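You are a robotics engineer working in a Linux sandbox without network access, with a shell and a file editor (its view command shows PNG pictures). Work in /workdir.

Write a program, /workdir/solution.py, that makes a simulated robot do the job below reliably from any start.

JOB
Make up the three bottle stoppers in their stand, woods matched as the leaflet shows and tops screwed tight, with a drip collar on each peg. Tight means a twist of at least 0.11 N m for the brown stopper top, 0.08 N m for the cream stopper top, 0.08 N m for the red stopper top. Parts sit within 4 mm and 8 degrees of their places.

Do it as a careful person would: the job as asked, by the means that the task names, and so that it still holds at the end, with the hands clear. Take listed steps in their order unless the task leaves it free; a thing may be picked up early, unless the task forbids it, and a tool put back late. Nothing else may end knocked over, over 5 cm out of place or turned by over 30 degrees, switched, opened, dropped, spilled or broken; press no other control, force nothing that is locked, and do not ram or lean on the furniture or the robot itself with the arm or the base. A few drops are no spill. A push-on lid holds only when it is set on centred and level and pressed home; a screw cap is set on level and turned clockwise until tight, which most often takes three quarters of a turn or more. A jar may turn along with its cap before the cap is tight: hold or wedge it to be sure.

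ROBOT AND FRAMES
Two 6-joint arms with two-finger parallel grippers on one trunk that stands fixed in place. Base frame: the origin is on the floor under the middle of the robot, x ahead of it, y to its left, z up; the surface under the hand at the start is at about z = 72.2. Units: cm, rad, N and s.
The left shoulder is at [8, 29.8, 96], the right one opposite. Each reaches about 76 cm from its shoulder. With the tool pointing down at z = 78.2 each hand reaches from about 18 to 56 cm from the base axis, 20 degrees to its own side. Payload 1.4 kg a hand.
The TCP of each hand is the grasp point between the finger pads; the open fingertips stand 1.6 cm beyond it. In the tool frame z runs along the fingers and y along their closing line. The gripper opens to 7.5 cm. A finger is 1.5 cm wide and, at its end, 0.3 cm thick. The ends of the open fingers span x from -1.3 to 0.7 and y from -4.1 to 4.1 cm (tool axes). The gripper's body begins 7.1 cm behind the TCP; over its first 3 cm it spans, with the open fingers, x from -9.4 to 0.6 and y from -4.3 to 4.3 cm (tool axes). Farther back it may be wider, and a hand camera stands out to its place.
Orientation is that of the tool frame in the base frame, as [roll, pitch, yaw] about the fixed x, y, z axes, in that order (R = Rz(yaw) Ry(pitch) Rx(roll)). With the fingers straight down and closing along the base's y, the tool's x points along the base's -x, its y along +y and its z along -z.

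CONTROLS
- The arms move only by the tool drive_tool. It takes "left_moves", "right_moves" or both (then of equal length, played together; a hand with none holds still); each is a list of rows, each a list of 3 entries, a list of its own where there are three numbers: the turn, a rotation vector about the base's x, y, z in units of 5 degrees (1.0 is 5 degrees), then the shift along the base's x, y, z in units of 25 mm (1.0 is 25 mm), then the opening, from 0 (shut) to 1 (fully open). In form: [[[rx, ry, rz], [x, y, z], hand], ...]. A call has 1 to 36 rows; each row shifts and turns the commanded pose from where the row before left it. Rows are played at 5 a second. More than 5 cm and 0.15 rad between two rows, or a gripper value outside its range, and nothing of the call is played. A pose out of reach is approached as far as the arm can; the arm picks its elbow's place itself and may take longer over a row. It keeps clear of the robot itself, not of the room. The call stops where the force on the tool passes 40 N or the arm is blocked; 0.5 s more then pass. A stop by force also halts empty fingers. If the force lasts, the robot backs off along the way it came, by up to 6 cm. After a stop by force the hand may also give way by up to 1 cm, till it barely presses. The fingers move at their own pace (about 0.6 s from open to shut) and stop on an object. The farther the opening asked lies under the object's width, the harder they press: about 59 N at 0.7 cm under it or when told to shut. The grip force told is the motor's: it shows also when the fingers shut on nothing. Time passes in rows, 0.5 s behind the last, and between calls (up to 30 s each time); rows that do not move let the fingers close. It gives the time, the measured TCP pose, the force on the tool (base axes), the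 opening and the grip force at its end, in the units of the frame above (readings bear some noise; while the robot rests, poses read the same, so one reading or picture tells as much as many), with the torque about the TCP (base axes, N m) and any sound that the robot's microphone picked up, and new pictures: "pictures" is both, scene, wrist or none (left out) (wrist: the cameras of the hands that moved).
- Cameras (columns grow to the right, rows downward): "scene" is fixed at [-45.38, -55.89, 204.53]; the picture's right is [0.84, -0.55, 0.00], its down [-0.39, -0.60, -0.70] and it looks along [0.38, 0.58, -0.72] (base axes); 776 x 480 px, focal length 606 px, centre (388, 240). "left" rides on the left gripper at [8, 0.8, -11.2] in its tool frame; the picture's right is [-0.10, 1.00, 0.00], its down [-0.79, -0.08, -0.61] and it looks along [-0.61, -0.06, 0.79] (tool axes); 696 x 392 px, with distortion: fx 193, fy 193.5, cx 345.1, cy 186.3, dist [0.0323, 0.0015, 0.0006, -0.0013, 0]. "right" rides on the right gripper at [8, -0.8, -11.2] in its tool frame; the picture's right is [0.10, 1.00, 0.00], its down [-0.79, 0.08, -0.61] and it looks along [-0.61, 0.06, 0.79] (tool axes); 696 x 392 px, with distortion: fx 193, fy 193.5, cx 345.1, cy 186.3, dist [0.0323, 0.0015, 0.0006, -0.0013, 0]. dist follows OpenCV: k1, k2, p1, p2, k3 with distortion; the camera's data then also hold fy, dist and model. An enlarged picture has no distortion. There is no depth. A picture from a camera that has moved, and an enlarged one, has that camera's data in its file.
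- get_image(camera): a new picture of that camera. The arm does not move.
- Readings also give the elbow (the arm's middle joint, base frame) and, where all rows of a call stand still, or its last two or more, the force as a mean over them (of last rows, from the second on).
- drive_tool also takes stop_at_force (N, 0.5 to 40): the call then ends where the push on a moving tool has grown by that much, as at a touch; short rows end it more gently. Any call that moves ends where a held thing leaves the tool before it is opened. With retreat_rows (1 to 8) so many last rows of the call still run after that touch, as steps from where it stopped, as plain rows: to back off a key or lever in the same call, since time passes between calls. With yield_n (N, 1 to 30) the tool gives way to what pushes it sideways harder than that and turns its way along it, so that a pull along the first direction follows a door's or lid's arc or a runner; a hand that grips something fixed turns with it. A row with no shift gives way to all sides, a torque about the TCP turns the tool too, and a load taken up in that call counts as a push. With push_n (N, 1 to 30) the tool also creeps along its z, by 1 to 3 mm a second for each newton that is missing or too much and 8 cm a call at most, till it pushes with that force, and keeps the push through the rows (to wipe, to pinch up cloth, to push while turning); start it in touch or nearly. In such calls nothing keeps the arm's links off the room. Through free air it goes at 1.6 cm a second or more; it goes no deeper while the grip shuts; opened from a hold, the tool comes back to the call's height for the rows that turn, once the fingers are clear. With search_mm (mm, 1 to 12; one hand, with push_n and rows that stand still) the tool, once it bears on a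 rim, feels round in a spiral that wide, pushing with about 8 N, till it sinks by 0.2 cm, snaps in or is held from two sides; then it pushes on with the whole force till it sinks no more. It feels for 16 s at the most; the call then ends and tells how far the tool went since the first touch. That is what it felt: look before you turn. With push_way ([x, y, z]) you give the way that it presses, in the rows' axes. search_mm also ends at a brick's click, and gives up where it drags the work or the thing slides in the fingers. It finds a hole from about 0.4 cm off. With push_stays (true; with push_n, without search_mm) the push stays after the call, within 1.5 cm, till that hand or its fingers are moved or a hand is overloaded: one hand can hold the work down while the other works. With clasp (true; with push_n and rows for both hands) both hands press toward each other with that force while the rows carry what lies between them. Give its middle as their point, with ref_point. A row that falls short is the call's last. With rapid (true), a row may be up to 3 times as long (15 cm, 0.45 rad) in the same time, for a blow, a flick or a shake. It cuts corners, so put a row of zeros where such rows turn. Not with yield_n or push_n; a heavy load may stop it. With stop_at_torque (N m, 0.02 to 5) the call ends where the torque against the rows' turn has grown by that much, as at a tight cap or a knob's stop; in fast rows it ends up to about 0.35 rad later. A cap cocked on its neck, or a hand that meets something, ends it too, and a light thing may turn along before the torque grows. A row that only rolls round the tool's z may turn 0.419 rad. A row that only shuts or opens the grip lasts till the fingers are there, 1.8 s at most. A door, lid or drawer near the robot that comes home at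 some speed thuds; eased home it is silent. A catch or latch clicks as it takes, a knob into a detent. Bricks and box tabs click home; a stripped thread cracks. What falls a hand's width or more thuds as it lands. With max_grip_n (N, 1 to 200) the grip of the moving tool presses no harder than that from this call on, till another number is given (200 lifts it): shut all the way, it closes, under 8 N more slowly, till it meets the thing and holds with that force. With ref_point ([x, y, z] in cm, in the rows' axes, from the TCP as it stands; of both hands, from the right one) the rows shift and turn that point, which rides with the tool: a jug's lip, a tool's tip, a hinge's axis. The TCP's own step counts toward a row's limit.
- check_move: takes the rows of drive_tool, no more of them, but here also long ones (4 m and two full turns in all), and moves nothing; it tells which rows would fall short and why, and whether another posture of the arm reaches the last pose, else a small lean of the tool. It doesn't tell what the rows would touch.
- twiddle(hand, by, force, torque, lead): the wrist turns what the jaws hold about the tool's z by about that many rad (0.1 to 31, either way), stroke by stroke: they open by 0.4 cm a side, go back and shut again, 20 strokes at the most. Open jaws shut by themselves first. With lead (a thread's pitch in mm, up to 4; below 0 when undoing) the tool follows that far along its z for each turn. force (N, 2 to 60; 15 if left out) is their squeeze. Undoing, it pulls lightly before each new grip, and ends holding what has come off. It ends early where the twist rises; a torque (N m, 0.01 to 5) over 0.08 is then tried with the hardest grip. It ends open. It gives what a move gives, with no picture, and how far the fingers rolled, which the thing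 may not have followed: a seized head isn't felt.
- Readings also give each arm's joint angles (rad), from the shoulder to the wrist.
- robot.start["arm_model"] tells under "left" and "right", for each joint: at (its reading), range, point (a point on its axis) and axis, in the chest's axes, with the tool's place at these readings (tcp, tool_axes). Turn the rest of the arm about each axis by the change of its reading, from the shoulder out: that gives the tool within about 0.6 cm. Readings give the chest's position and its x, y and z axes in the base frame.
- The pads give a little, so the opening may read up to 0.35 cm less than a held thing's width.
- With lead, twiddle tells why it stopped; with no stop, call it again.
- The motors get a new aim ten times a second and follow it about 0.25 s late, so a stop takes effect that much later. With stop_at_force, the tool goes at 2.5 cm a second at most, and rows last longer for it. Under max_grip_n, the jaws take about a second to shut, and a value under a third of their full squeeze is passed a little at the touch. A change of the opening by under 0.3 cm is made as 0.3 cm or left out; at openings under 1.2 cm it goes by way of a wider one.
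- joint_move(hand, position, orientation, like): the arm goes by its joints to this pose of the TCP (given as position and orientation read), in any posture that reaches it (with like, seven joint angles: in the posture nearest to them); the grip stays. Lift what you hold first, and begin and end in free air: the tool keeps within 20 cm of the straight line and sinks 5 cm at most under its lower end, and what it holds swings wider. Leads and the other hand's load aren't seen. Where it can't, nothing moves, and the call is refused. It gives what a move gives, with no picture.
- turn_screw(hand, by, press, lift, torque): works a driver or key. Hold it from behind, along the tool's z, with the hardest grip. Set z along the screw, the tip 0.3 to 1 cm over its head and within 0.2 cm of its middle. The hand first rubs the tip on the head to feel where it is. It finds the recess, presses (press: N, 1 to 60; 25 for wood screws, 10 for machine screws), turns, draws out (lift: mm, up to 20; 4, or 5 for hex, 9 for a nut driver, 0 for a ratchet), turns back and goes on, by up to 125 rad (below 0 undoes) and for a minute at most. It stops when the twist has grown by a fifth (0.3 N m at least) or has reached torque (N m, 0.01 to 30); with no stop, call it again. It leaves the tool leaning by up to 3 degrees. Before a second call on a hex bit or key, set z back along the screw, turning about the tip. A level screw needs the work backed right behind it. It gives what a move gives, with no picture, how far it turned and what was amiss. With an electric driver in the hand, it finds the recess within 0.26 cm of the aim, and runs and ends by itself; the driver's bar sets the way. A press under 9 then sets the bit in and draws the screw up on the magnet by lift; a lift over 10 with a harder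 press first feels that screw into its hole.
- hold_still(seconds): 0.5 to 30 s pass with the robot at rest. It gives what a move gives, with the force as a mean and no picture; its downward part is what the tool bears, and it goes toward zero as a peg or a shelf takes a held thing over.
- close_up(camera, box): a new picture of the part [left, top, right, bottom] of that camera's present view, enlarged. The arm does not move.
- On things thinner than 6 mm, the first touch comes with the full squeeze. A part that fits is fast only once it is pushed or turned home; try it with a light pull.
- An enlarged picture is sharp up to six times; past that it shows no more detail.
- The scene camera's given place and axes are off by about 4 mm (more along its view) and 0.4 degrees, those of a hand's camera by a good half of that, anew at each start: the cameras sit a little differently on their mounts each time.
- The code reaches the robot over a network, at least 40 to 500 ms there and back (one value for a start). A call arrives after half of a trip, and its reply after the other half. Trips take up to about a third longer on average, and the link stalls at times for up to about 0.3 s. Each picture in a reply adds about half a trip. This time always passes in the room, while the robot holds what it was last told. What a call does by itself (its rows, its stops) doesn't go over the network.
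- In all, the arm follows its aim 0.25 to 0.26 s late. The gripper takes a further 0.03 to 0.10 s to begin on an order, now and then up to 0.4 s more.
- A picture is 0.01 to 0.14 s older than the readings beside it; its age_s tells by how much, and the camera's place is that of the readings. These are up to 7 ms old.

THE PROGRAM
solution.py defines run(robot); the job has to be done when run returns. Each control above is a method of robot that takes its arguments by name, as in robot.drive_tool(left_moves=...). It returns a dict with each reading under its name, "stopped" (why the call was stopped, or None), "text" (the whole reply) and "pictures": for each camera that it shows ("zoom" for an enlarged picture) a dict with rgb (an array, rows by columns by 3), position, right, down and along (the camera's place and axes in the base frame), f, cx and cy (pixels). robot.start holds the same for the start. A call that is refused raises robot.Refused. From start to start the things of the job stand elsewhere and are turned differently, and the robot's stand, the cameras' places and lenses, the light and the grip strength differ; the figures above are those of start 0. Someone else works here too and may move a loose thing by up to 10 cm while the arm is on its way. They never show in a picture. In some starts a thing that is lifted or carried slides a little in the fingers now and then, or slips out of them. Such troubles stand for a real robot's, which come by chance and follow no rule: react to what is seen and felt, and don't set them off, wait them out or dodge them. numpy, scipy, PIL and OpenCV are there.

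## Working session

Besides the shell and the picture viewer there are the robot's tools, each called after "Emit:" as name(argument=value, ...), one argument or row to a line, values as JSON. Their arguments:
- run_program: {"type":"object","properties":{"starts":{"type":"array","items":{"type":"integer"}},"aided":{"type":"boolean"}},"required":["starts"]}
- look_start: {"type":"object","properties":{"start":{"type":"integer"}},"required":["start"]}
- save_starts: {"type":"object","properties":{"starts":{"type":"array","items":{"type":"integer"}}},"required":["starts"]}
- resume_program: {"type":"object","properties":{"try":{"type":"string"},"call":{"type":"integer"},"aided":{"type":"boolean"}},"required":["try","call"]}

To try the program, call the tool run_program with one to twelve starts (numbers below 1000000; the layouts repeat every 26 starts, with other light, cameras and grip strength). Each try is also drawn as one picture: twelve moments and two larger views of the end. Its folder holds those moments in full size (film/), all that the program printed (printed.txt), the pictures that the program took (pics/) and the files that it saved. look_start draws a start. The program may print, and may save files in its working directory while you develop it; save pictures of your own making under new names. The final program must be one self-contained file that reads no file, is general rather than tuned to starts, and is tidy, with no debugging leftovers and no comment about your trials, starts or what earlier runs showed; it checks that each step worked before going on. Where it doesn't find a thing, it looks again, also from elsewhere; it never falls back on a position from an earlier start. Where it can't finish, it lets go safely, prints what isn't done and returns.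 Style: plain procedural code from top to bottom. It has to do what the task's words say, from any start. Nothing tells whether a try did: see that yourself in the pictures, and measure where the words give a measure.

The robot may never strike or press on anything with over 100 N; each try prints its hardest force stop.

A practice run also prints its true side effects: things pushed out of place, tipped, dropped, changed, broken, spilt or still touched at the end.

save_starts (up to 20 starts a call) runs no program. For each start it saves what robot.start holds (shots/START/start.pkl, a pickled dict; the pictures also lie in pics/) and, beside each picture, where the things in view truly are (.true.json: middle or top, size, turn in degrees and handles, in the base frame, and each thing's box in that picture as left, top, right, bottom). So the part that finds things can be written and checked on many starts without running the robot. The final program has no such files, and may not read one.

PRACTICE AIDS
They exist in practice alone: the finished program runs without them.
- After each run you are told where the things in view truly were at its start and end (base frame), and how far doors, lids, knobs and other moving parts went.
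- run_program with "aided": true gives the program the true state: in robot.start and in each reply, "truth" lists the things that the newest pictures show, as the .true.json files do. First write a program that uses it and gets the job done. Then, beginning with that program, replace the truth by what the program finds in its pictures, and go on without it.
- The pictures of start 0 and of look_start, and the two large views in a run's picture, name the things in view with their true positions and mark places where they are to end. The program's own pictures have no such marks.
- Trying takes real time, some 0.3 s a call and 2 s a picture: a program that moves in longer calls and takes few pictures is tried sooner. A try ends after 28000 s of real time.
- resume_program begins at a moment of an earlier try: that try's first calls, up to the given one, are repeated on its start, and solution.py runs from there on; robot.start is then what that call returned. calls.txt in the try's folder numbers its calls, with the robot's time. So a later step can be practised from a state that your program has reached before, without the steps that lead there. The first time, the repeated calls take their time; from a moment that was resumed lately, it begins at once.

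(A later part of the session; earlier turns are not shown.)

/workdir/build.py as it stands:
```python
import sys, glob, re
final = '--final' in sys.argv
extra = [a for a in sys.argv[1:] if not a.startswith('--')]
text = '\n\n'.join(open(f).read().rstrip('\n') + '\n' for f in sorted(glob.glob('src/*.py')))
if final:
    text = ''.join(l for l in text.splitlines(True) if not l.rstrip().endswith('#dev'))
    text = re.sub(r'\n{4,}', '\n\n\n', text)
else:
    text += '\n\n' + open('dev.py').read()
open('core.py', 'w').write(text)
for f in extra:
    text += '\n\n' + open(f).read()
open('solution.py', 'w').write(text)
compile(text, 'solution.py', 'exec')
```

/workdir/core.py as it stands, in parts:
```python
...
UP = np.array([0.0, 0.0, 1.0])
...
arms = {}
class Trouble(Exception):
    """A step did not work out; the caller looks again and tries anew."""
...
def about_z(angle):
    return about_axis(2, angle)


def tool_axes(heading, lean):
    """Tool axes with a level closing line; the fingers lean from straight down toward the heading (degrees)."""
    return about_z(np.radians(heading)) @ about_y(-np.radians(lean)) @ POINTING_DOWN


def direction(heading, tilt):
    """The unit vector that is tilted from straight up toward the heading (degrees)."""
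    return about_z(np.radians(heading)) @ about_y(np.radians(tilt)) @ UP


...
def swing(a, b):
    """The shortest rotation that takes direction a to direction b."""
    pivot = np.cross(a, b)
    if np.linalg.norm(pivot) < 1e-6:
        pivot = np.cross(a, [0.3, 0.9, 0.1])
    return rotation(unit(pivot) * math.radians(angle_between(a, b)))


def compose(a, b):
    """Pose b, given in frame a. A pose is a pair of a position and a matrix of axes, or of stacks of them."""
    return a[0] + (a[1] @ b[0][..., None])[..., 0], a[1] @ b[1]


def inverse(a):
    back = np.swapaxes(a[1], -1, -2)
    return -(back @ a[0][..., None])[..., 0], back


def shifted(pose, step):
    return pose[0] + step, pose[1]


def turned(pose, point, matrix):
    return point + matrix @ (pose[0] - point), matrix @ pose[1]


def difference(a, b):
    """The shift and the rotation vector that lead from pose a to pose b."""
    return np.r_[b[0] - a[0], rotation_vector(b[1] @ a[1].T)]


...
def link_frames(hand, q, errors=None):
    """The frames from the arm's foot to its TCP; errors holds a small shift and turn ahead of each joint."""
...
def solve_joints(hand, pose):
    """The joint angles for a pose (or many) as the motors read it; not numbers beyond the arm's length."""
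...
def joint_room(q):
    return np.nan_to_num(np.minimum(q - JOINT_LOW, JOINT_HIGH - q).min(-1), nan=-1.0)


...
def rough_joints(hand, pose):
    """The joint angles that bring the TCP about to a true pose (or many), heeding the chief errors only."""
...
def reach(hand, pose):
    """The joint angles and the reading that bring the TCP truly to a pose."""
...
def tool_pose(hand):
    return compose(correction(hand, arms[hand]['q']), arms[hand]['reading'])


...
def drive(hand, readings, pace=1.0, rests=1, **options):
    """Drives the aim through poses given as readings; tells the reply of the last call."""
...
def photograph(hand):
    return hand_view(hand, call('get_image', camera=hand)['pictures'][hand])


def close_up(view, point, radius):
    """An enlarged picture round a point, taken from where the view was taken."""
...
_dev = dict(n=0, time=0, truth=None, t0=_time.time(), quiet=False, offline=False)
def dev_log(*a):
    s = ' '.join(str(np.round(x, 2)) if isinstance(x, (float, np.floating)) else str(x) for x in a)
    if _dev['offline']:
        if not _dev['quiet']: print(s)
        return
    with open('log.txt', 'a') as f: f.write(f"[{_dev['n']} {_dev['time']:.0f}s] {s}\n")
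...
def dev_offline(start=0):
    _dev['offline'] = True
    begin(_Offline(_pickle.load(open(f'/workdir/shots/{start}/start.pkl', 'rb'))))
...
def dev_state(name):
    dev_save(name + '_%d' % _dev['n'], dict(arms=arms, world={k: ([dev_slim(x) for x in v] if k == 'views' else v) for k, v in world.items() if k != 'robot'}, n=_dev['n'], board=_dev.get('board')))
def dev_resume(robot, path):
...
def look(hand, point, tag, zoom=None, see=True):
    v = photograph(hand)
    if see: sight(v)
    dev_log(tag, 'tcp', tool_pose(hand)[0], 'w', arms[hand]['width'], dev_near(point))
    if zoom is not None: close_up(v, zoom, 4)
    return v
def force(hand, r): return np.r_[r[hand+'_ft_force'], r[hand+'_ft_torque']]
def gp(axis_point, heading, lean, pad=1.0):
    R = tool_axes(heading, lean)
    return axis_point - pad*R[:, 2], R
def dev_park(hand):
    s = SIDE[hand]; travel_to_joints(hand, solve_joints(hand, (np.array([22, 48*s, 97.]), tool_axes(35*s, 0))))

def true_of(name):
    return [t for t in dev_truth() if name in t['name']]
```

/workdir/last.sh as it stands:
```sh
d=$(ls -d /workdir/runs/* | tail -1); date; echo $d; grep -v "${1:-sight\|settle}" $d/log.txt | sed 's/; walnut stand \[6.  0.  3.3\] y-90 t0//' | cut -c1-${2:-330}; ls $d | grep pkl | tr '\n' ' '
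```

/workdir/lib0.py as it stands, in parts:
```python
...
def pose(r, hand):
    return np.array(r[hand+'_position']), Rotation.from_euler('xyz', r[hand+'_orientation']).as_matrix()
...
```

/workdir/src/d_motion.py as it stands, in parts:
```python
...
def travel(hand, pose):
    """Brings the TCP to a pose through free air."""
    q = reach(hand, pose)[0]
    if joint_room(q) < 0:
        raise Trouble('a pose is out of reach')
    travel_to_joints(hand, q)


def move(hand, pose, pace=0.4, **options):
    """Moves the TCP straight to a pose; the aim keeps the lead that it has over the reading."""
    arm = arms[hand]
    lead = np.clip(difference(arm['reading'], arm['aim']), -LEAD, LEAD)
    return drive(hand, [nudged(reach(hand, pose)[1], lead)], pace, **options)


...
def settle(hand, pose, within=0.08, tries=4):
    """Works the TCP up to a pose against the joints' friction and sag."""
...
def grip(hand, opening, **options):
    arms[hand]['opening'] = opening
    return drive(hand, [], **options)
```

```bash
cd /workdir; cat > ident.py <<'E'
import sys,glob,pickle; sys.path.insert(0,'/workdir')
from core import *
D=pickle.load(open(sorted(glob.glob('/workdir/runs/*/ident.pkl'))[-1],'rb'))
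def jac(q):
    p=link_frames('left',q)[-1]
    return np.array([difference(p,link_frames('left',q+1e-5*e)[-1])/1e-5 for e in np.eye(6)]).T
np.set_printoptions(precision=1)
X=[];Y=[]
for tag,qc,q,qi,F,p,t in D:
    J=jac(qi); J[:3]/=100; tau=J.T@F
    X.append(qi-qc);Y.append(tau)
    if tag!='off': print(tag,(qi-qc)*1000,'mm',10*(p-link_frames('left',qc)[-1][0]), F[:3] if 'push' in tag else '')
X=np.array(X);Y=np.array(Y)
np.set_printoptions(precision=2)
for j in range(6): print(j,np.polyfit(X[:,j],Y[:,j],1),np.corrcoef(X[:,j],Y[:,j])[0,1])
E
python ident.py
```

```text
tri [-2.5 -8.2  4.5  0.5 -0.8  3.6] mm [-0.3  1.2  2. ] 
tri [-5.3 -2.5  5.3 -6.4 -1.6 -1.5] mm [ 1.1  1.9 -0. ] 
tri [-3.8 -2.4  2.2 -2.7 -2.4 -2.9] mm [0.9 1.2 0.5] 
tri [-6.9 -3.3  7.6 -6.4 -5.4 -7.1] mm [ 0.7  2.5 -0.4] 
tri [-2.  -2.7  2.5 -8.5 -0.8 -6.5] mm [1.7 0.1 1.1] 
tri [-0.3  0.3 -2.1  4.5  3.1 -0.9] mm [0.1 0.8 0.2] 
tri [-0.2  0.8  0.3  0.3  1.1  1. ] mm [-0.1  0.3 -0.5] 
tri [-2.5  3.3 -3.6  6.5 -3.3  0.4] mm [-0.1  0.8 -0.9] 
tri [ 0.5  3.6 -0.6  0.8  3.4 -1.2] mm [-0.   0.5 -1.4] 
tri [ 1.6  6.  -5.8  7.4 -0.4 -0.5] mm [-0.7 -0.5 -1.4] 
tri [-0.8  7.8 -1.3 -2.7 -1.1  1.1] mm [ 0.4 -0.1 -2.7] 
tri [ 1.7  3.3  5.1 -4.9  6.4  0.5] mm [-0.5  0.7 -2.6] 
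tri [-0.1  7.1  1.5  4.   1.6  2.3] mm [-1.5  1.2 -4. ] 
tri [3.4 4.6 2.6 4.8 0.7 5.8] mm [-2.8 -0.2 -3.4] 
tri [ 4.4  3.4  1.3 -3.1  4.1  3.9] mm [-0.8 -1.3 -1.6] 
tri [ 1.2  7.  -5.7  6.7  0.7  2.3] mm [-0.4 -0.4 -1.9] 
tri [ 0.7  5.9 -4.2  6.9 -2.   3. ] mm [-0.9 -0.4 -2. ] 
tri [ 0.5  2.3 -0.4 -3.8 -2.4  1.7] mm [ 0.3 -1.1 -0.4] 
tri [ 1.2  1.5 -1.9 -0.   1.2 -2.7] mm [ 0.3 -0.5  0. ] 
tri [-0.9 -1.1 -0.2 -3.7 -4.2 -2.1] mm [ 0.7 -0.7  1. ] 
tri [ 2.  -1.9 -1.4 -4.1  1.5  1.8] mm [ 0.8 -1.5  1.8] 
tri [-0.1 -1.9 -2.9  1.   1.7  0.4] mm [ 0.9 -0.2  1.7] 
tri [-1.4  0.6 -3.4 -0.3  0.9 -1.3] mm [1.4 0.1 0.9] 
tri [-5.1 -2.   2.3 -8.9 -3.4 -0.9] mm [2.1 0.7 1. ] 
tri [-2.6  1.5 -2.9  0.7 -1.4 -1.5] mm [1.1 0.5 0.2] 
tri [-3.6 -0.4 -2.  -4.7 -3.9 -8.7] mm [2.2 0.2 1.2] 
tri [-0.8  1.9 -4.8  0.3  0.1  0.3] mm [ 1.3 -0.5  0.7] 
tri [-3.9  0.2 -1.8 -3.6 -6.1 -1. ] mm [ 1.6 -0.1  0.8] 
tri [-3.1 -2.9  2.9 -4.7 -1.6 -2.1] mm [1.  0.8 0.7] 
plain [-7.4  5.8  2.   3.7 -6.4 -7.3] mm [-0.2  3.3 -3.6] 
plain [-1.1  4.  -1.4 -2.8  0.1 -5. ] mm [ 1.   0.2 -1. ] 
plain [-2.7  4.8 -7.7  0.7 -0.7  1. ] mm [ 2.2 -0.2  0.4] 
plain [-0.4 -0.4  1.  -1.5  4.3  5.4] mm [0.4 0.5 0. ] 
plain [ 0.9  1.6 -8.3  5.1 -7.1 -0.9] mm [ 0.3 -2.1  1.5] 
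dither1 [-0.9  0.  -0.8  2.7 -0.2 -2.3] mm [0.  0.6 0. ] 
dither1 [ 0.7  0.9 -0.9  3.9  0.7  2.4] mm [-0.7  0.1 -0.5] 
dither1 [ 0.2  2.5 -1.   3.3 -0.7 -1.3] mm [-0.6  0.2 -1.1] 
dither1 [-5.6 -1.2  1.   1.9 -3.9 -4.5] mm [0.6 2.1 0. ] 
dither1 [ 1.1 -0.5  3.8 -3.6 -2.7 -1.6] mm [-0.8 -0.5 -0.7] 
dither2 [-2.5  0.1  0.3  1.3 -1.9 -0.3] mm [ 0.1  0.9 -0.3] 
dither2 [ 1.7 -2.9 -0.5  2.4  2.5 -0.3] mm [-0.3 -0.2  1.2] 
dither2 [ 3.3 -0.1  4.1  1.1  3.5  0.4] mm [-1.8  0.1 -1.4] 
dither2 [ 0.8  4.  -7.   3.5 -6.3 -0.9] mm [ 0.2 -1.8  0.2] 
dither2 [ 5.4  3.5  0.2 -1.7  2.7  0.4] mm [-1.1 -1.7 -1.4] 
push25 [ 6.4  8.2 -8.6  1.   3.8  4.9] mm [ 0.4 -2.8 -0.8] [ 0.1 -0.6  0.6]
push25 [ 5.7 -1.9 -6.9  3.4  3.3  4.9] mm [ 1.  -3.   2.1] [ 0.6 -0.1  1.5]
push25 [ 6.2  0.1 -4.3  0.7  2.5  5.5] mm [ 0.1 -2.8  0.9] [ 1.7 -0.3  0.3]
push25 [ 5.9 -7.7 -7.7 10.9  2.3  5.2] mm [ 0.7 -3.1  3.9] [-1.8  2.1  3.4]
push25 [  6.3 -22.2  -9.3  27.    2.4   5.5] mm [ 0.6 -3.2  8.6] [-1.8  0.8  6.4]
push25 [  5.7 -36.3  -9.3  40.3   4.5   5. ] mm [ 0.9 -2.7 13. ] [-3.8  2.9 11.2]
push25 [  5.9 -51.  -10.6  56.3   4.6   5.2] mm [ 0.9 -2.8 17.7] [-4.7  4.3 14.5]
push25 [  6.9 -66.7 -11.3  72.7   5.    6.1] mm [ 0.7 -3.1 22.6] [-5.3  3.  17.5]
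push25 [  7.  -79.8 -13.9  90.3   4.4   5.3] mm [ 0.7 -3.2 26.9] [-7.6  5.4 22.9]
push25 [  6.4 -50.1 -13.6  58.4   4.8   5.6] mm [ 1.3 -3.3 17.9] [-5.9  4.4 14. ]
push25 [  6.  -20.6 -12.2  28.4   3.6   3.4] mm [ 1.3 -3.2  8.6] [-2.9  1.6  8.2]
push25 [ 4.7 14.9 -5.4  1.1  1.9  2.8] mm [-1.7 -0.8 -4.3] [ 1.2  0.2 -1.3]
push25 [  5.   14.4   0.8 -11.6   2.6   2.9] mm [-0.6 -1.6 -4.8] [ 0.8  0.  -1.1]
push45 [ 5.7  7.2 -7.4 11.   3.7  7. ] mm [-1.3 -1.4 -1.9] [ 2.  -0.2 -0.8]
push45 [  9.1   3.4 -16.2  16.6   5.7   8.8] mm [ 0.7 -4.2  0.4] [-0.2 -0.2  1.1]
push45 [  8.5   3.7 -15.6  15.7   5.3   8.5] mm [ 0.7 -4.   0.2] [-0.8 -0.3  1.9]
push45 [  9.2  -9.9 -12.1  11.9   7.3   9.2] mm [ 2.4 -5.2  4.9] [-1.3  1.4  3.8]
push45 [ 10.1 -24.7 -10.1  12.5   6.9   8.8] mm [ 3.9 -6.8  9.8] [-2.4  0.7  5.9]
push45 [  9.1 -25.2 -11.4 -15.8   7.3   8.9] mm [  9.3 -10.2  14.4] [-2.4  1.1  5.8]
push45 [  8.7 -20.7 -20.  -47.    7.3   9.3] mm [ 16.5 -15.3  19.4] [-0.4  1.8  5.3]
push45 [  8.8 -19.7 -29.6 -64.7   6.9   8.7] mm [ 22.3 -19.7  24. ] [0.  0.4 5.9]
push45 [  8.9 -25.3 -28.5 -82.2   8.6   9.6] mm [ 25.7 -21.9  28.7] [-1.4  1.3  6.2]
push45 [  7.5 -10.3 -26.4 -63.    7.1   8. ] mm [ 19.7 -17.   19.4] [ 0.6 -0.9  3.4]
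push45 [  7.7  -1.4 -17.3 -36.6   8.7   9.7] mm [ 11.  -10.5   9.9] [-0.1 -0.2  1. ]
push45 [  8.5  11.8 -14.7   9.    8.9   9.3] mm [ 0.5 -3.1 -2. ] [-0.6 -0.4 -1.2]
push45 [ 8.8  8.2 -6.3 11.1  6.8  7.2] mm [-2.2 -1.6 -2.6] [ 0.3  0.4 -0.6]
0 [ 3.49 -0.05] 0.06798098584402987
1 [71.54 -0.15] 0.9131357967047348
2 [44.26  0.18] 0.3461533004713751
3 [10.6   0.04] 0.384575007119624
4 [1.71 0.02] 0.07276234083482361
5 [ 1.68 -0.01] 0.18527828410097444
```

```bash
cd /workdir; cat >> src/d_motion.py <<'E'


STIFFNESS = np.array([8000, 8000, 8000, 1000, 1000, 1000])


def pressing(hand, pose, point, push, twist=0.0):
    """The aim under which the tool, held up at a pose, pushes (N) at a point and twists (N cm) about the upright."""
    q = reach(hand, pose)[0]
    if joint_room(q) < 0:
        raise Trouble('a pose is out of reach')
    frames = link_frames(hand, q + np.vstack([np.zeros(6), 1e-4 * np.eye(6)]), arms[hand]['errors'])[-1]
    slopes = np.array([difference((frames[0][0], frames[1][0]), (p, r)) for p, r in zip(*frames)][1:]) / 1e-4
    torques = slopes @ np.r_[push, np.cross(point - pose[0], push) + twist * UP]
    return link_frames(hand, q + torques / STIFFNESS)[-1]
E
cat > exp4.py <<'E'
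def servo(hand, goal, within=0.06, tries=6):
    arm = arms[hand]
    for i in range(tries):
        miss = goal[0] - tool_pose(hand)[0]
        if np.linalg.norm(miss[:2]) < within and abs(miss[2]) < 0.2: break
        if abs(miss[2]) < 0.12: miss[2] = 0
        drive(hand, [shifted(arm['aim'], 0.8*miss)], 0.4, rests=0)
    dev_log('  servo', i, goal[0] - tool_pose(hand)[0])
def feel(hand, name, height, offset, hole, stud_top=8.3):
    arm = arms[hand]
    photograph(hand); c = true_of(name)[0]['c']; T = tool_pose(hand)
    cone = [t for t in true_of('cone') if np.linalg.norm((t['c']-hole)[:2]) < 2]; tip = cone[0]['c'].copy() if cone else hole.copy(); tip[2] = stud_top
    touch = shifted(T, tip + np.r_[offset, height/2] - c)
    move(hand, shifted(touch, 0.4*UP)); servo(hand, shifted(touch, 0.4*UP))
    lead = (arm['aim'][0] - arm['reading'][0]) * (1, 1, 0)
    out = []
    drive(hand, [shifted(reach(hand, touch)[1], lead), shifted(pressing(hand, shifted(touch, -0.15*UP), tip, -1.2*UP), lead)], 0.1, rests=1)
    out.append(tool_pose(hand)[0] - touch[0])
    centre = arm['aim']
    for R in (0.25, 0.4, 0.55, 0.7, 0.85):
        if out[-1][2] < -0.3: break
        drive(hand, [shifted(centre, R*direction(a, 90)) for a in range(0, 361, 40)], 0.5, rests=0)
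        out.append(tool_pose(hand)[0] - touch[0])
    photograph(hand)
    dev_log('feel', offset, ' '.join(str(o) for o in out), true_of(name)[0]['c'], true_of(name)[0]['tilt'], tip)
    return touch, out[-1][2] < -0.3
def run(robot):
    dev_resume(robot, '/workdir/runs/009_start2/ringdown_87.pkl')
    hand = 'left'; hole = np.array([6, -5.8, 4.2])
    for off in [(0.1, 0), (0, 0.2), (-0.2, 0), (0.2, -0.2), (-0.3, 0.2), (0, 0), (0, 0)]:
        touch, ok = feel(hand, 'cream spacer', 1.6, off, hole)
        if off == (0, 0) and ok: break
        drive(hand, [reach(hand, tool_pose(hand))[1], reach(hand, shifted(touch, 0.8*UP))[1]], 0.3)
    T = shifted(tool_pose(hand), (touch[0][2] - tool_pose(hand)[0][2] - 2.6)*UP)
    drive(hand, [reach(hand, T)[1]], 0.2); look(hand, hole, 'down')
    grip(hand, 5); look(hand, hole, 'open'); move(hand, shifted(tool_pose(hand), 6*UP)); look(hand, hole, 'ring left')
    dev_park(hand)
    hand = 'right'
    top = np.array([43.9, -31.1, 73.4]) - _dev['board']
    G = gp(top + 2.3*UP, 0, 25, 0.6)
    arms[hand]['opening'] = 5.4
    travel(hand, shifted(G, 6*UP)); look(hand, top, 'hover')
    move(hand, G); settle(hand, G)
    r = grip(hand, 0, max_grip_n=30); look(hand, top, 'gripped')
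    move(hand, shifted(G, 12*UP))
    P = gp(hole + (3.0+2.3)*UP, 65, 25, 0.6)
    travel(hand, shifted(P, 7*UP))
    move(hand, shifted(P, 2.2*UP)); look(hand, hole, 'over')
    dev_state('topover')
    for off in [(0.1, 0), (0, 0.2), (-0.3, 0), (0, 0), (0, 0)]:
        touch, ok = feel(hand, 'red stopper', 3.7, off, hole)
        if off == (0, 0) and ok: break
        drive(hand, [reach(hand, tool_pose(hand))[1], reach(hand, shifted(touch, 0.8*UP))[1]], 0.3)
    T0 = tool_pose(hand)
    for i in range(3):
        r = drive(hand, [pressing(hand, tool_pose(hand), hole + 4*UP, -3*UP)], 0.2)
        look(hand, hole, f'press {force(hand, r)}', see=False)
    look(hand, hole, 'pressed', hole+4*UP)
    dev_state('topdown')
    T0 = tool_pose(hand)
    for a in range(15, 91, 15):
        T0 = shifted(T0, (tool_pose(hand)[0][2] - T0[0][2])*UP)
        r = drive(hand, [pressing(hand, turned(T0, hole, about_z(-math.radians(b))), hole + 4*UP, -3*UP) for b in (a-10, a-5, a)], 0.5)
        look(hand, hole, f'turn {a} {force(hand, r)}', see=False)
    close_up(photograph(hand), hole+4*UP, 4)
    dev_state('turned')
E
python build.py exp4.py
```

```text
(no output)
```

Emit:
resume_program(
  try="009_start2",
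  call=87,
  aided=true,
)

```text
start 2: the program ran to its end; ended at 282 s after 143 calls; force stops 0; side effects: sp top2 is still touched; picture: runs/013_start2/film.png
truly, at the start (base frame, cm): steel stopper cone middle [30.4, 22.8, 77.3], turned -42.0 degrees; cream spacer ring middle [37.8, 29.7, 74.2], turned -80.0 degrees; steel stopper cone middle [44.1, 37.2, 77.3], turned 25.0 degrees; red spacer ring middle [57.6, 20.4, 74.2], turned 48.0 degrees; steel stopper cone middle [50.1, 33.1, 77.3], turned 126.0 degrees; brown spacer ring middle [43.9, 24.9, 74.2], turned -14.0 degrees; wide drip collar middle [49.3, -41.7, 74.2], turned 159.0 degrees; wide drip collar middle [28.9, -31.2, 74.4], turned -2.0 degrees; brown stopper top middle [32.2, -16.6, 75.1], turned -25.0 degrees; cream stopper top middle [31.8, -23.3, 75.1], turned -4.0 degrees; red stopper top middle [43.9, -31.1, 75.2], turned -103.0 degrees; stopper parts board middle [42.5, -1.0, 74.8], turned -90.0 degrees; walnut stopper stand middle [48.5, -1.0, 76.7], turned -90.0 degrees
truly, at the end (base frame, cm): cream spacer ring middle [48.5, -6.9, 79.8], turned -112.0 degrees; steel stopper cone middle [44.1, 37.2, 77.3], turned 25.0 degrees; red spacer ring middle [57.6, 20.4, 74.2], turned 48.0 degrees; steel stopper cone middle [48.4, -6.9, 77.8], turned 73.0 degrees; wide drip collar middle [49.3, -41.7, 74.1], turned 159.0 degrees; wide drip collar middle [28.9, -31.2, 74.4], turned -2.0 degrees; brown stopper top middle [32.6, -16.1, 75.1], turned 22.0 degrees; cream stopper top middle [31.8, -24.8, 75.1], turned -89.0 degrees; red stopper top middle [48.6, -6.9, 82.8], turned -128.0 degrees; walnut stopper stand middle [48.5, -1.1, 76.7], turned -90.0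 degrees; stopper parts board middle [42.5, -1.0, 74.8], turned -90.0 degrees; stopper set leaflet middle [79.7, 0.9, 85.5], turned -82.0 degrees
```

```bash
cd /workdir; sh last.sh
```

```text
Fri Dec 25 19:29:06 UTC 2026
/workdir/runs/013_start2
[87 0s] resume differs left [-0.08 -0.23  2.49  0.01  0.01  0.  ]
[94 118s]   servo 5 [0.03 0.03 0.03]
[99 127s] feel (0.1, 0) [ 0.08 -0.04 -0.1 ] [ 0.16  0.   -0.1 ] [ 0.3  -0.06 -0.08] [ 0.18  0.08 -0.85] [ 6.1 -5.9  8.2] 1 [ 6.  -5.8  8.3]
[103 131s]   servo 1 [ 0.05 -0.03  0.04]
[105 133s] feel (0, 0.2) [-0.05  0.08 -0.77] [ 5.9 -5.6  8.4] 1 [ 6.  -5.8  8.3]
[114 140s]   servo 5 [0.09 0.08 0.08]
[118 147s] feel (-0.2, 0) [-0.1  -0.11 -0.07] [ 0.21  0.02 -0.2 ] [ 0.16  0.08 -0.66] [ 5.9 -5.8  8.4] 0 [ 5.9 -5.8  8.3]
[123 151s]   servo 2 [ 0.02  0.04 -0.09]
[129 163s] feel (0.2, -0.2) [ 0.16  0.02 -0.04] [0.34 0.01 0.03] [ 0.3  -0.03 -0.  ] [ 0.45 -0.09 -0.03] [ 0.36  0.18 -0.8 ] [ 6.3 -6.   8.2] 1 [ 5.8 -5.8  8.3]
[133 167s]   servo 1 [-0.02 -0.05 -0.1 ]
[140 181s] feel (-0.3, 0.2) [-0.04 -0.08 -0.11] [ 0.1  -0.06 -0.13] [ 0.32 -0.22 -0.08] [ 0.23 -0.33 -0.12] [ 0.3  -0.44 -0.14] [ 0.35 -0.56 -0.08] [ 6.  -6.5  9.1] 1 [ 6.1 -5.9  8.3]
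[146 186s]   servo 3 [-0.03 -0.05  0.08]
[148 188s] feel (0, 0) [-0.13  0.17 -0.63] [ 6.  -5.7  8.5] 1 [ 6.1 -5.9  8.3]
[150 189s] down tcp [ 5.59 -5.24  7.74] w 2.98 cream ring [ 6.1 -5.7  6.4] y-113 t1; steel cone [ 6.1 -5.8  4.4] y77 t0; walnut stand [6.1 0.  3.3] y-90 t0
[152 190s] open tcp [ 5.54 -5.28  7.77] w 4.99 cream ring [ 6.1 -5.7  6.4] y-113 t0; steel cone [ 6.1 -5.8  4.3] y77 t0; walnut stand [6.1 0.  3.3] y-90 t0
[154 192s] ring left tcp [ 5.52 -5.27 13.61] w 4.99 cream ring [ 6.1 -5.7  6.4] y-113 t0; steel cone [ 6.1 -5.8  4.3] y77 t0; walnut stand [6.1 0.  3.3] y-90 t0
[157 203s] hover tcp [  1.21 -30.24   8.96] w 5.41 red top [  1.4 -30.1   1.8] y-103 t0; walnut stand [6.1 0.  3.3] y-90 t0
[164 210s] gripped tcp [  1.04 -30.02   2.69] w 3.23 red top [  1.4 -30.    1.9] y-103 t1; walnut stand [6.1 0.  3.3] y-90 t0
[168 217s] over tcp [ 5.8  -6.01 12.55] w 3.23 cream ring [ 6.1 -5.7  6.4] y-113 t0; steel cone [ 6.1 -5.8  4.3] y77 t0; red top [ 5.9 -5.7 11.7] y-39 t1; walnut stand [6.1 0.  3.3] y-90 t0
[171 219s]   servo 1 [-0.02 -0.01  0.12]
[177 231s] feel (0.1, 0) [ 0.01  0.04 -0.05] [ 0.04  0.07 -0.06] [ 0.15  0.11 -0.06] [ 0.28 -0.08 -0.06] [ 0.28 -0.18 -0.53] [ 6.5 -6.   9.7] 1 [ 6.1 -5.8  8.3]
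[181 235s]   servo 1 [-0.    0.05 -0.12]
[188 250s] feel (0, 0.2) [ 0.15  0.24 -0.09] [ 0.27  0.16 -0.11] [ 0.32  0.16 -0.1 ] [ 0.46  0.22 -0.11] [ 0.57  0.22 -0.13] [0.7  0.14 0.05] [ 6.8 -5.4 10.3] 1 [ 6.1 -5.8  8.3]
[196 256s]   servo 5 [-0.04 -0.01 -0.18]
[198 258s] feel (-0.3, 0) [ 0.13 -0.01 -0.62] [ 5.9 -5.8  9.6] 1 [ 6.1 -5.8  8.3]
[206 264s]   servo 5 [-0.    0.03  0.02]
[208 265s] feel (0, 0) [-0.1   0.04 -0.4 ] [ 6.  -5.8  9.8] 2 [ 6.1 -5.8  8.3]
[210 267s] press [ 0.1  -1.3   2.8   0.03 -0.01  0.  ] tcp [ 5.76 -6.05 10.28] w 3.23 cream ring [ 6.  -5.9  6.4] y-106 t1; steel cone [ 5.9 -5.9  4.4] y78 t1; red top [ 6.  -5.8  9.5] y-39 t1; walnut stand [ 6.  -0.1  3.3] y-90 t0
[212 268s] press [-0.7  -0.5   2.8  -0.01 -0.01  0.03] tcp [ 5.75 -6.04 10.26] w 3.23 cream ring [ 6.  -5.9  6.4] y-106 t1; steel cone [ 5.9 -5.9  4.4] y78 t1; red top [ 6.  -5.8  9.5] y-39 t1; walnut stand [ 6.  -0.1  3.3] y-90 t0
[214 269s] press [-0.8  -0.3   2.3   0.05 -0.02  0.01] tcp [ 5.76 -6.04 10.26] w 3.23 cream ring [ 6.  -5.9  6.4] y-106 t1; steel cone [ 5.9 -5.9  4.4] y78 t1; red top [ 6.  -5.8  9.5] y-39 t1; walnut stand [ 6.  -0.1  3.3] y-90 t0
[215 269s] pressed tcp [ 5.8  -6.   10.26] w 3.23 cream ring [ 6.  -5.9  6.4] y-106 t1; steel cone [ 5.9 -5.9  4.4] y78 t1; red top [ 6.  -5.8  9.5] y-39 t1; walnut stand [ 6.  -0.1  3.3] y-90 t0
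[218 271s] turn 15 [ 6.    2.4   4.1  -0.01  0.04 -0.09] tcp [ 5.85 -6.02 10.31] w 3.23 cream ring [ 6.  -5.9  6.4] y-107 t2; steel cone [ 5.9 -5.9  4.4] y78 t2; red top [ 6.  -5.8  9.5] y-54 t2; walnut stand [ 6.  -0.1  3.3] y-90 t0
[220 273s] turn 30 [1.5  1.3  4.2  0.02 0.   0.03] tcp [ 5.79 -5.95 10.28] w 3.23 cream ring [ 6.  -5.9  6.4] y-107 t2; steel cone [ 5.9 -5.9  4.4] y77 t2; red top [ 6.  -5.8  9.5] y-68 t2; walnut stand [ 6.  -0.1  3.3] y-90 t0
[222 275s] turn 45 [-0.3  -0.5   2.5   0.02 -0.04  0.02] tcp [ 5.79 -5.85 10.28] w 3.23 cream ring [ 6.  -5.9  6.4] y-109 t2; steel cone [ 5.9 -5.9  4.4] y76 t2; red top [ 6.1 -5.8  9.5] y-83 t2; walnut stand [ 6.  -0.1  3.3] y-90 t0
[224 277s] turn 60 [-1.7  -1.    3.5   0.05 -0.01  0.05] tcp [ 5.79 -5.82 10.29] w 3.23 cream ring [ 6.  -5.8  6.4] y-111 t2; steel cone [ 5.9 -5.8  4.4] y74 t2; red top [ 6.1 -5.8  9.5] y-98 t2; walnut stand [ 6.  -0.1  3.3] y-90 t0
[226 279s] turn 75 [-2.3  -1.8   2.9   0.   -0.03  0.04] tcp [ 5.83 -5.79 10.3 ] w 3.23 cream ring [ 6.  -5.9  6.4] y-111 t2; steel cone [ 5.9 -5.8  4.4] y73 t2; red top [ 6.1 -5.8  9.5] y-113 t2; walnut stand [ 6.  -0.1  3.3] y-90 t0
[228 281s] turn 90 [-1.4  -0.4   2.5   0.04 -0.05  0.05] tcp [ 5.85 -5.75 10.31] w 3.23 cream ring [ 6.  -5.9  6.4] y-112 t2; steel cone [ 5.9 -5.9  4.4] y73 t2; red top [ 6.1 -5.9  9.4] y-128 t2; walnut stand [ 6.  -0.1  3.3] y-90 t0
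topdown_216.pkl topover_168.pkl turned_230.pkl 
```

```bash
cd /workdir; python - <<'E'
s=open('exp4.py').read()
s=s[:s.index('def run(')]+'''def run(robot):
    dev_resume(robot, '/workdir/runs/013_start2/topover_168.pkl')
    hand = 'right'; hole = np.array([6, -5.8, 4.2]); arm = arms[hand]
    for k in range(6):
        touch, ok = feel(hand, 'red stopper', 3.7, (0, 0), hole)
        if ok: break
        drive(hand, [reach(hand, tool_pose(hand))[1], reach(hand, shifted(touch, 0.8*UP))[1]], 0.3)
    drive(hand, [pressing(hand, tool_pose(hand), hole + 4*UP, -3*UP)], 0.2)
    for k in range(13):
        T0 = tool_pose(hand); head = math.degrees(math.atan2(T0[1][1, 2], T0[1][0, 2]))
        r = drive(hand, [pressing(hand, turned(T0, hole, about_z(-math.radians(b))), hole + 4*UP, -3*UP) for b in np.linspace(0, head+40, 20)], 1)
        T1 = tool_pose(hand)
        look(hand, hole, f'stroke {k} {force(hand, r)} head {math.degrees(math.atan2(T1[1][1, 2], T1[1][0, 2])):.1f}', hole+4*UP if k % 3 == 0 else None)
        drive(hand, [reach(hand, T1)[1]], rests=0)
        grip(hand, 4.8)
        c = true_of('red stopper')[0]['c'] + 0.45*UP
        drive(hand, [reach(hand, gp(c, h, 25, 0.6))[1] for h in np.linspace(-40, 80, 20)], 1)
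        settle(hand, gp(c, 80, 25, 0.6), 0.15, 2)
        grip(hand, 0)
        dev_state('stroke')
'''
open('exp4.py','w').write(s)
E
python build.py exp4.py
```

```text
(no output)
```

Emit:
resume_program(
  try="013_start2",
  call=168,
  aided=true,
)

```text
start 2: the program ran to its end; ended at 409 s after 106 calls; force stops 0; side effects: sp top2 is still touched; picture: runs/014_start2/film.png
truly, at the start (base frame, cm): steel stopper cone middle [30.4, 22.8, 77.3], turned -42.0 degrees; cream spacer ring middle [37.8, 29.7, 74.2], turned -80.0 degrees; steel stopper cone middle [44.1, 37.2, 77.3], turned 25.0 degrees; red spacer ring middle [57.6, 20.4, 74.2], turned 48.0 degrees; steel stopper cone middle [50.1, 33.1, 77.3], turned 126.0 degrees; brown spacer ring middle [43.9, 24.9, 74.2], turned -14.0 degrees; wide drip collar middle [49.3, -41.7, 74.2], turned 159.0 degrees; wide drip collar middle [28.9, -31.2, 74.4], turned -2.0 degrees; brown stopper top middle [32.2, -16.6, 75.1], turned -25.0 degrees; cream stopper top middle [31.8, -23.3, 75.1], turned -4.0 degrees; red stopper top middle [43.9, -31.1, 75.2], turned -103.0 degrees; stopper parts board middle [42.5, -1.0, 74.8], turned -90.0 degrees; walnut stopper stand middle [48.5, -1.0, 76.7], turned -90.0 degrees
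truly, at the end (base frame, cm): steel stopper cone middle [30.4, 22.8, 77.3], turned -42.0 degrees; cream spacer ring middle [48.5, -6.9, 79.8], turned -138.0 degrees; steel stopper cone middle [44.1, 37.2, 77.3], turned 25.0 degrees; red spacer ring middle [57.6, 20.4, 74.2], turned 48.0 degrees; steel stopper cone middle [48.5, -6.9, 77.8], turned 44.0 degrees; wide drip collar middle [49.3, -41.8, 74.1], turned 159.0 degrees; wide drip collar middle [28.9, -31.2, 74.4], turned -2.0 degrees; brown stopper top middle [32.6, -16.1, 75.1], turned 22.0 degrees; cream stopper top middle [31.8, -24.8, 75.1], turned -89.0 degrees; red stopper top middle [48.5, -6.9, 82.4], turned -141.0 degrees; walnut stopper stand middle [48.5, -1.1, 76.7], turned -90.0 degrees; stopper parts board middle [42.5, -1.0, 74.8], turned -90.0 degrees; stopper set leaflet middle [79.7, 0.9, 85.5], turned -82.0 degrees
```

```bash
cd /workdir; sh last.sh
```

```text
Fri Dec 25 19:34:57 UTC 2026
/workdir/runs/014_start2
[171 219s]   servo 1 [-0.01 -0.03  0.14]
[173 221s] feel (0, 0) [-0.21 -0.07 -0.65] [ 5.9 -5.9  9.5] 1 [ 6.1 -5.8  8.3]
[176 227s] stroke 0 [-0.5  -1.8   4.3   0.01 -0.03  0.03] head -40.7 tcp [ 5.81 -5.62 10.28] w 3.23 cream ring [ 6.  -5.9  6.4] y-114 t1; steel cone [ 6.  -5.9  4.4] y76 t1; red top [ 6.1 -5.8  9.4] y-142 t1
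[183 240s] stroke 1 [-1.7  -1.5   2.    0.   -0.04  0.04] head -40.3 tcp [ 5.9  -5.76 10.33] w 3.23 cream ring [ 6.  -5.9  6.4] y-120 t1; steel cone [ 6.  -5.9  4.4] y71 t1; red top [ 6.1 -5.8  9.4] y99 t1
[190 254s] stroke 2 [-1.1  -1.8   2.5   0.02 -0.02 -0.01] head -39.5 tcp [ 5.87 -5.7  10.34] w 3.26 cream ring [ 6.  -5.8  6.4] y-136 t0; steel cone [ 6.1 -5.8  4.3] y54 t0; red top [ 6.1 -5.8  9.3] y-22 t0
[198 269s] stroke 3 [-1.3  -1.    2.6   0.06  0.    0.01] head -39.5 tcp [ 5.88 -5.72 10.43] w 3.23 cream ring [ 6.  -5.8  6.4] y-139 t0; steel cone [ 6.  -5.8  4.4] y52 t0; red top [ 6.1 -5.8  9.3] y-142 t0
[205 283s] stroke 4 [-1.   -1.1   2.2  -0.01  0.    0.01] head -39.6 tcp [ 5.97 -5.76 10.08] w 3.26 cream ring [ 6.1 -5.8  6.4] y-144 t0; steel cone [ 6.1 -5.8  4.3] y47 t0; red top [ 6.1 -5.8  9.3] y98 t0
[213 298s] stroke 5 [-2.6  -0.7   3.2   0.04 -0.03  0.  ] head -40.3 tcp [ 5.92 -5.67 10.12] w 3.26 cream ring [ 6.1 -5.8  6.4] y-150 t0; steel cone [ 6.1 -5.8  4.4] y40 t0; red top [ 6.1 -5.8  9.2] y-21 t0
[220 312s] stroke 6 [-1.8  -1.4   4.3   0.06 -0.05 -0.01] head -39.6 tcp [ 5.95 -5.7  10.11] w 3.26 cream ring [ 6.1 -5.8  6.4] y-152 t1; steel cone [ 6.1 -5.8  4.4] y27 t1; red top [ 6.2 -5.8  9.2] y-151 t1; walnut stand [6.1 0.  3.3] y-90 t0
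[229 327s] stroke 7 [-2.4  -1.6   4.5   0.05  0.01  0.04] head -40.0 tcp [ 5.84 -5.6   9.92] w 3.23 cream ring [ 6.  -5.8  6.4] y-148 t2; steel cone [ 6.  -5.9  4.4] y32 t2; red top [ 6.2 -5.8  9.2] y93 t2; walnut stand [6.1 0.  3.3] y-90 t0
[237 341s] stroke 8 [-1.4  -0.9   4.2   0.03 -0.04  0.02] head -39.6 tcp [ 5.8  -5.56  9.8 ] w 3.26 cream ring [ 6.1 -5.8  6.4] y-149 t0; steel cone [ 6.1 -5.8  4.4] y33 t0; red top [ 6.1 -5.8  9.1] y-20 t0
[244 356s] stroke 9 [-1.8  -1.5   3.9   0.02  0.    0.03] head -39.6 tcp [ 5.95 -5.8   9.95] w 3.26 cream ring [ 6.1 -5.8  6.4] y-152 t1; steel cone [ 6.1 -5.8  4.4] y31 t1; red top [ 6.1 -5.8  9.1] y-141 t1; walnut stand [6.1 0.  3.3] y-90 t0
[252 369s] stroke 10 [-1.6  -2.3   3.3  -0.01  0.01  0.04] head -40.0 tcp [ 5.91 -5.74  9.86] w 3.26 cream ring [ 6.1 -5.8  6.4] y102 t0; steel cone [ 6.1 -5.8  4.4] y-76 t0; red top [ 6.1 -5.8  9. ] y99 t0; walnut stand [ 6.  -0.1  3.3] y-90 t0
[260 384s] stroke 11 [-5.5  -5.3   3.8  -0.02 -0.04  0.07] head -39.6 tcp [ 6.01 -5.91 10.09] w 3.26 cream ring [ 6.1 -5.8  6.4] y-18 t0; steel cone [ 6.1 -5.8  4.4] y163 t0; red top [ 6.1 -5.8  9. ] y-22 t0; walnut stand [ 6.  -0.1  3.3] y-90 t0
[267 398s] stroke 12 [-2.9  -2.4   4.2  -0.01  0.04 -0.01] head -39.9 tcp [ 6.01 -5.88  9.92] w 3.26 cream ring [ 6.1 -5.9  6.4] y-138 t0; steel cone [ 6.1 -5.8  4.3] y44 t0; red top [ 6.1 -5.8  9. ] y-142 t0; walnut stand [ 6.  -0.1  3.3] y-90 t0
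stroke_181.pkl stroke_188.pkl stroke_196.pkl stroke_203.pkl stroke_211.pkl stroke_218.pkl stroke_227.pkl stroke_235.pkl stroke_242.pkl stroke_250.pkl stroke_258.pkl stroke_265.pkl stroke_274.pkl 
```

```bash
cd /workdir
cat >> dev.py <<'E'
def servo(hand, goal, within=0.06, tries=6):
    arm = arms[hand]
    for i in range(tries):
        miss = goal[0] - tool_pose(hand)[0]
        if np.linalg.norm(miss[:2]) < within and abs(miss[2]) < 0.2: break
        if abs(miss[2]) < 0.12: miss[2] = 0
        drive(hand, [shifted(arm['aim'], 0.8*miss)], 0.4, rests=0)
    dev_log('  servo', i, goal[0] - tool_pose(hand)[0])
E
python build.py; python - <<'E'
import sys; sys.path.insert(0,'/workdir')
from core import *
dev_offline(2)
F=lambda h:h
for P in [(34,0,98),(38,0,100),(32,-4,98),(36,-6,100),(30,0,105)]:
  for head,lean in [(-90,90),(-75,90),(-60,90),(-90,110),(-75,110),(-75,70),(-60,110)]:
    R=tool_axes(head,lean); L=(np.array(P,float),R); q=solve_joints('left',L)
    out=[]
    for beta in (15,35,60):
        hold=inverse(gp(np.array([0,0,7.4]),0,beta,0.6))
        best=-1
        for psi in range(0,360,15):
            cone=(L[0]-3.5*R[:,2],R@about_z(math.radians(psi)))
            qr=solve_joints('right',compose(cone,inverse(hold)))
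            if joint_room(qr)>best: best,b=joint_room(qr),psi
        out.append((round(float(best),2),b))
    print(P,head,lean,q,round(float(joint_room(q)),2),out)
E
```

```text
(34, 0, 98) -90 90 [ 0.45  0.21  2.48 -1.12  0.45 -0.  ] 0.41 [(0.35, 75), (0.27, 75), (0.2, 75)]
(34, 0, 98) -75 90 [ 0.53  0.1   2.62 -1.15  0.79 -0.  ] 0.39 [(0.23, 90), (0.47, 75), (0.37, 60)]
(34, 0, 98) -60 90 [ 0.67  0.01  2.71 -1.16  1.19 -0.  ] 0.34 [(0.17, 30), (0.49, 30), (0.62, 30)]
(34, 0, 98) -90 110 [ 0.43  0.71  2.43 -2.28  0.55  0.64] -0.75 [(0.68, 75), (0.52, 60), (0.43, 75)]
(34, 0, 98) -75 110 [ 0.52  0.59  2.64 -2.13  0.84  0.33] -0.6 [(0.57, 15), (0.79, 60), (0.6, 60)]
(34, 0, 98) -75 70 [ 0.59 -0.07  2.35 -0.25  0.9  -0.29] 0.7 [(-0.75, 60), (0.24, 345), (0.4, 0)]
(34, 0, 98) -60 110 [ 0.66  0.53  2.76 -2.08  1.21  0.14] -0.55 [(0.44, 45), (0.78, 45), (0.78, 60)]
(38, 0, 100) -90 90 [ 0.4   0.26  2.3  -0.99  0.4  -0.  ] 0.36 [(0.35, 75), (0.38, 75), (0.34, 75)]
(38, 0, 100) -75 90 [ 0.47  0.14  2.45 -1.02  0.73 -0.  ] 0.51 [(0.23, 345), (0.49, 75), (0.44, 75)]
(38, 0, 100) -60 90 [ 0.58  0.05  2.56 -1.03  1.11 -0.  ] 0.49 [(0.1, 60), (0.49, 30), (0.67, 30)]
(38, 0, 100) -90 110 [ 0.38  0.69  2.27 -2.16  0.51  0.7 ] -0.63 [(0.67, 60), (0.7, 75), (0.58, 75)]
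(38, 0, 100) -75 110 [ 0.45  0.54  2.49 -1.97  0.78  0.37] -0.44 [(0.56, 30), (0.83, 60), (0.64, 60)]
(38, 0, 100) -75 70 [ 0.52  0.02  2.16 -0.14  0.84 -0.33] 0.81 [(-0.7, 75), (0.23, 0), (0.45, 0)]
(38, 0, 100) -60 110 [ 0.57  0.45  2.63 -1.9   1.13  0.17] -0.36 [(0.37, 75), (0.7, 45), (0.87, 60)]
(32, -4, 98) -90 90 [ 0.59  0.22  2.47 -1.12  0.59 -0.  ] 0.42 [(0.34, 75), (0.25, 60), (0.21, 60)]
(32, -4, 98) -75 90 [ 0.69  0.12  2.6  -1.14  0.95 -0.  ] 0.39 [(0.25, 0), (0.56, 15), (0.42, 45)]
(32, -4, 98) -60 90 [ 0.84  0.06  2.66 -1.15  1.36 -0.  ] 0.38 [(0.03, 45), (0.48, 30), (0.73, 30)]
(32, -4, 98) -90 110 [ 0.58  0.67  2.45 -2.14  0.66  0.49] -0.61 [(0.63, 45), (0.54, 60), (0.38, 60)]
(32, -4, 98) -75 110 [ 0.68  0.57  2.62 -2.05  0.99  0.24] -0.51 [(0.57, 15), (0.78, 45), (0.56, 60)]
(32, -4, 98) -75 70 [ 0.74 -0.04  2.33 -0.31  1.04 -0.22] 0.72 [(-0.89, 330), (0.24, 0), (0.55, 0)]
(32, -4, 98) -60 110 [ 0.83  0.53  2.71 -2.02  1.37  0.07] -0.49 [(0.4, 60), (0.74, 45), (0.83, 45)]
(36, -6, 100) -90 90 [ 0.57  0.29  2.25 -0.97  0.57 -0.  ] 0.54 [(0.3, 75), (0.38, 60), (0.3, 60)]
(36, -6, 100) -75 90 [ 0.66  0.19  2.39 -1.01  0.92 -0.  ] 0.53 [(0.24, 15), (0.55, 15), (0.52, 15)]
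(36, -6, 100) -60 90 [ 0.78  0.13  2.47 -1.02  1.31 -0.  ] 0.51 [(-0.33, 45), (0.38, 45), (0.79, 45)]
(36, -6, 100) -90 110 [ 0.56  0.66  2.26 -1.95  0.65  0.5 ] -0.42 [(0.59, 30), (0.7, 60), (0.5, 60)]
(36, -6, 100) -75 110 [ 0.65  0.54  2.44 -1.84  0.96  0.26] -0.31 [(0.5, 45), (0.81, 45), (0.71, 60)]
(36, -6, 100) -75 70 [ 0.7   0.09  2.1  -0.21  1.01 -0.23] 0.95 [(-0.96, 330), (0.21, 15), (0.55, 15)]
(36, -6, 100) -60 110 [ 0.78  0.48  2.54 -1.81  1.32  0.09] -0.27 [(0.11, 75), (0.6, 60), (0.92, 45)]
(30, 0, 105) -90 90 [ 0.51 -0.14  2.48 -0.77  0.51 -0.  ] 0.47 [(0.39, 90), (0.3, 75), (0.28, 75)]
(30, 0, 105) -75 90 [ 0.62 -0.29  2.59 -0.73  0.88 -0.  ] 0.46 [(0.26, 90), (0.45, 75), (0.36, 75)]
(30, 0, 105) -60 90 [ 0.78 -0.39  2.65 -0.69  1.31 -0.  ] 0.4 [(0.15, 30), (0.5, 30), (0.57, 30)]
(30, 0, 105) -90 110 [ 0.49  0.29  2.6  -1.98  0.59  0.57] -0.45 [(0.72, 75), (0.64, 75), (0.48, 75)]
(30, 0, 105) -75 110 [ 0.6   0.1   2.77 -1.75  0.91  0.28] -0.21 [(0.58, 30), (0.79, 75), (0.62, 75)]
(30, 0, 105) -75 70 [ 0.68 -0.29  2.24  0.05  0.98 -0.25] 0.81 [(-0.68, 75), (0.23, 0), (0.33, 0)]
(30, 0, 105) -60 110 [ 0.78 -0.01  2.85 -1.63  1.32  0.09] -0.09 [(0.41, 60), (0.71, 60), (0.79, 60)]
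```

```bash
cd /workdir; cat > exp6.py <<'E'
def run(robot):
    dev_resume(robot, '/workdir/runs/014_start2/stroke_274.pkl')
    hand = 'right'; hole = np.array([6, -5.8, 4.2]); arm = arms[hand]
    look(hand, hole, 'begin')
    for F in (3, 10, 20, 30):
        T0 = tool_pose(hand)
        drive(hand, [pressing(hand, T0, hole + 4*UP, -f*UP) for f in np.linspace(0, F, 5)], 0.3)
        for k in range(2):
            r = drive(hand, [pressing(hand, turned(T0, hole, about_z(-math.radians(b))), hole + 4*UP, -F*UP) for b in np.linspace(12*k, 12*k+12, 4)], 0.3, rests=3)
            f = force(hand, r); tz = f[5] + np.cross(tool_pose(hand)[0] - hole, f[:3])[2]/100
            look(hand, hole, f'F {F} {f} tz {tz:.2f}', see=False)
        drive(hand, [reach(hand, tool_pose(hand))[1]], 0.3)
    v = look(hand, hole, 'end')
    c = true_of('cone'); c = [t for t in c if abs(t['c'][1]+5.8) < 2][0]['c']
    hold = compose(inverse(tool_pose(hand)), (c - 3.95*UP, np.eye(3)))
    move(hand, shifted(tool_pose(hand), 7*UP), 0.3)
    R = tool_axes(-75, 92); L = (np.array([36, -6, 100]) - _dev['board'], R)
    poses = [compose((L[0]-3.5*R[:, 2], R @ about_z(a)), inverse(hold)) for a in np.radians(np.arange(0, 360, 10))]
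    P = max(poses, key=lambda p: joint_room(rough_joints(hand, p)))
    arm.update(held=dict(shape='cone'), hold=hold)
    travel(hand, P); settle(hand, P)
    look(hand, L[0], 'shown', tool_pose(hand)[0], see=False)
    cone = compose(tool_pose(hand), hold); dev_log('cone expected', cone[0] + 3.95*cone[1][:, 2])
    hand = 'left'; arm = arms[hand]; arm['opening'] = 5.0
    travel(hand, shifted(L, -8*R[:, 2])); look(hand, L[0], 'before', L[0], see=False)
    c = [t for t in true_of('cone') if t['c'][2] > 15][0]['c']
    G = (c + (5.0-3.95-1.6)*cone[1][:, 2], swing(R[:, 2], cone[1][:, 2]) @ R)
    move(hand, G); settle(hand, G); look(hand, L[0], 'at', L[0], see=False)
    dev_state('meet')
    r = grip(hand, 0, max_grip_n=60); look(hand, L[0], 'gripped', L[0], see=False)
    a0 = arm['aim']; q0 = arm['q']; r0 = arms['right']['reading']
    for a in range(4, 90, 4):
        r = drive(hand, [(a0[0], a0[1] @ about_z(math.radians(a)))], 0.3, rests=2)
        z = arm['reading'][1][:, 2]
        dev_log(a, 'J7', np.degrees(arm['q'][5]-q0[5]), 'right turned', np.degrees(difference(r0, arms['right']['reading'])[3:] @ z), 'tq', force(hand, r)[3:] @ z*100, force('right', r)[3:] @ z*100, 'w', arm['width'], arms['right']['width'])
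    look(hand, L[0], 'after', L[0], see=False)
E
python build.py exp6.py
```

```text
(no output)
```

Emit:
resume_program(
  try="014_start2",
  call=274,
  aided=true,
)

```text
start 2: the program ran to its end; ended at 512 s after 70 calls; force stops 0; side effects: sp band0 is still touched; sp cone2 is still touched; sp top2 is still touched; picture: runs/015_start2/film.png
truly, at the start (base frame, cm): steel stopper cone middle [30.4, 22.8, 77.3], turned -42.0 degrees; cream spacer ring middle [37.8, 29.7, 74.2], turned -80.0 degrees; steel stopper cone middle [44.1, 37.2, 77.3], turned 25.0 degrees; red spacer ring middle [57.6, 20.4, 74.2], turned 48.0 degrees; steel stopper cone middle [50.1, 33.1, 77.3], turned 126.0 degrees; brown spacer ring middle [43.9, 24.9, 74.2], turned -14.0 degrees; wide drip collar middle [49.3, -41.7, 74.2], turned 159.0 degrees; wide drip collar middle [28.9, -31.2, 74.4], turned -2.0 degrees; brown stopper top middle [32.2, -16.6, 75.1], turned -25.0 degrees; cream stopper top middle [31.8, -23.3, 75.1], turned -4.0 degrees; red stopper top middle [43.9, -31.1, 75.2], turned -103.0 degrees; stopper parts board middle [42.5, -1.0, 74.8], turned -90.0 degrees; walnut stopper stand middle [48.5, -1.0, 76.7], turned -90.0 degrees
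truly, at the end (base frame, cm): cream spacer ring middle [36.0, -8.9, 100.0], turned 5.0 degrees; steel stopper cone middle [44.1, 37.2, 77.3], turned 25.0 degrees; red spacer ring middle [57.6, 20.4, 74.2], turned 48.0 degrees; steel stopper cone middle [35.4, -7.0, 100.3], turned -178.0 degrees; wide drip collar middle [49.3, -41.8, 74.1], turned 159.0 degrees; wide drip collar middle [28.9, -31.2, 74.4], turned -2.0 degrees; brown stopper top middle [32.6, -16.1, 75.1], turned 22.0 degrees; cream stopper top middle [31.8, -24.8, 75.1], turned -89.0 degrees; red stopper top middle [36.9, -11.4, 99.8], turned 9.0 degrees; walnut stopper stand middle [48.4, -1.3, 76.7], turned -90.0 degrees; stopper parts board middle [42.5, -1.0, 74.8], turned -90.0 degrees
```

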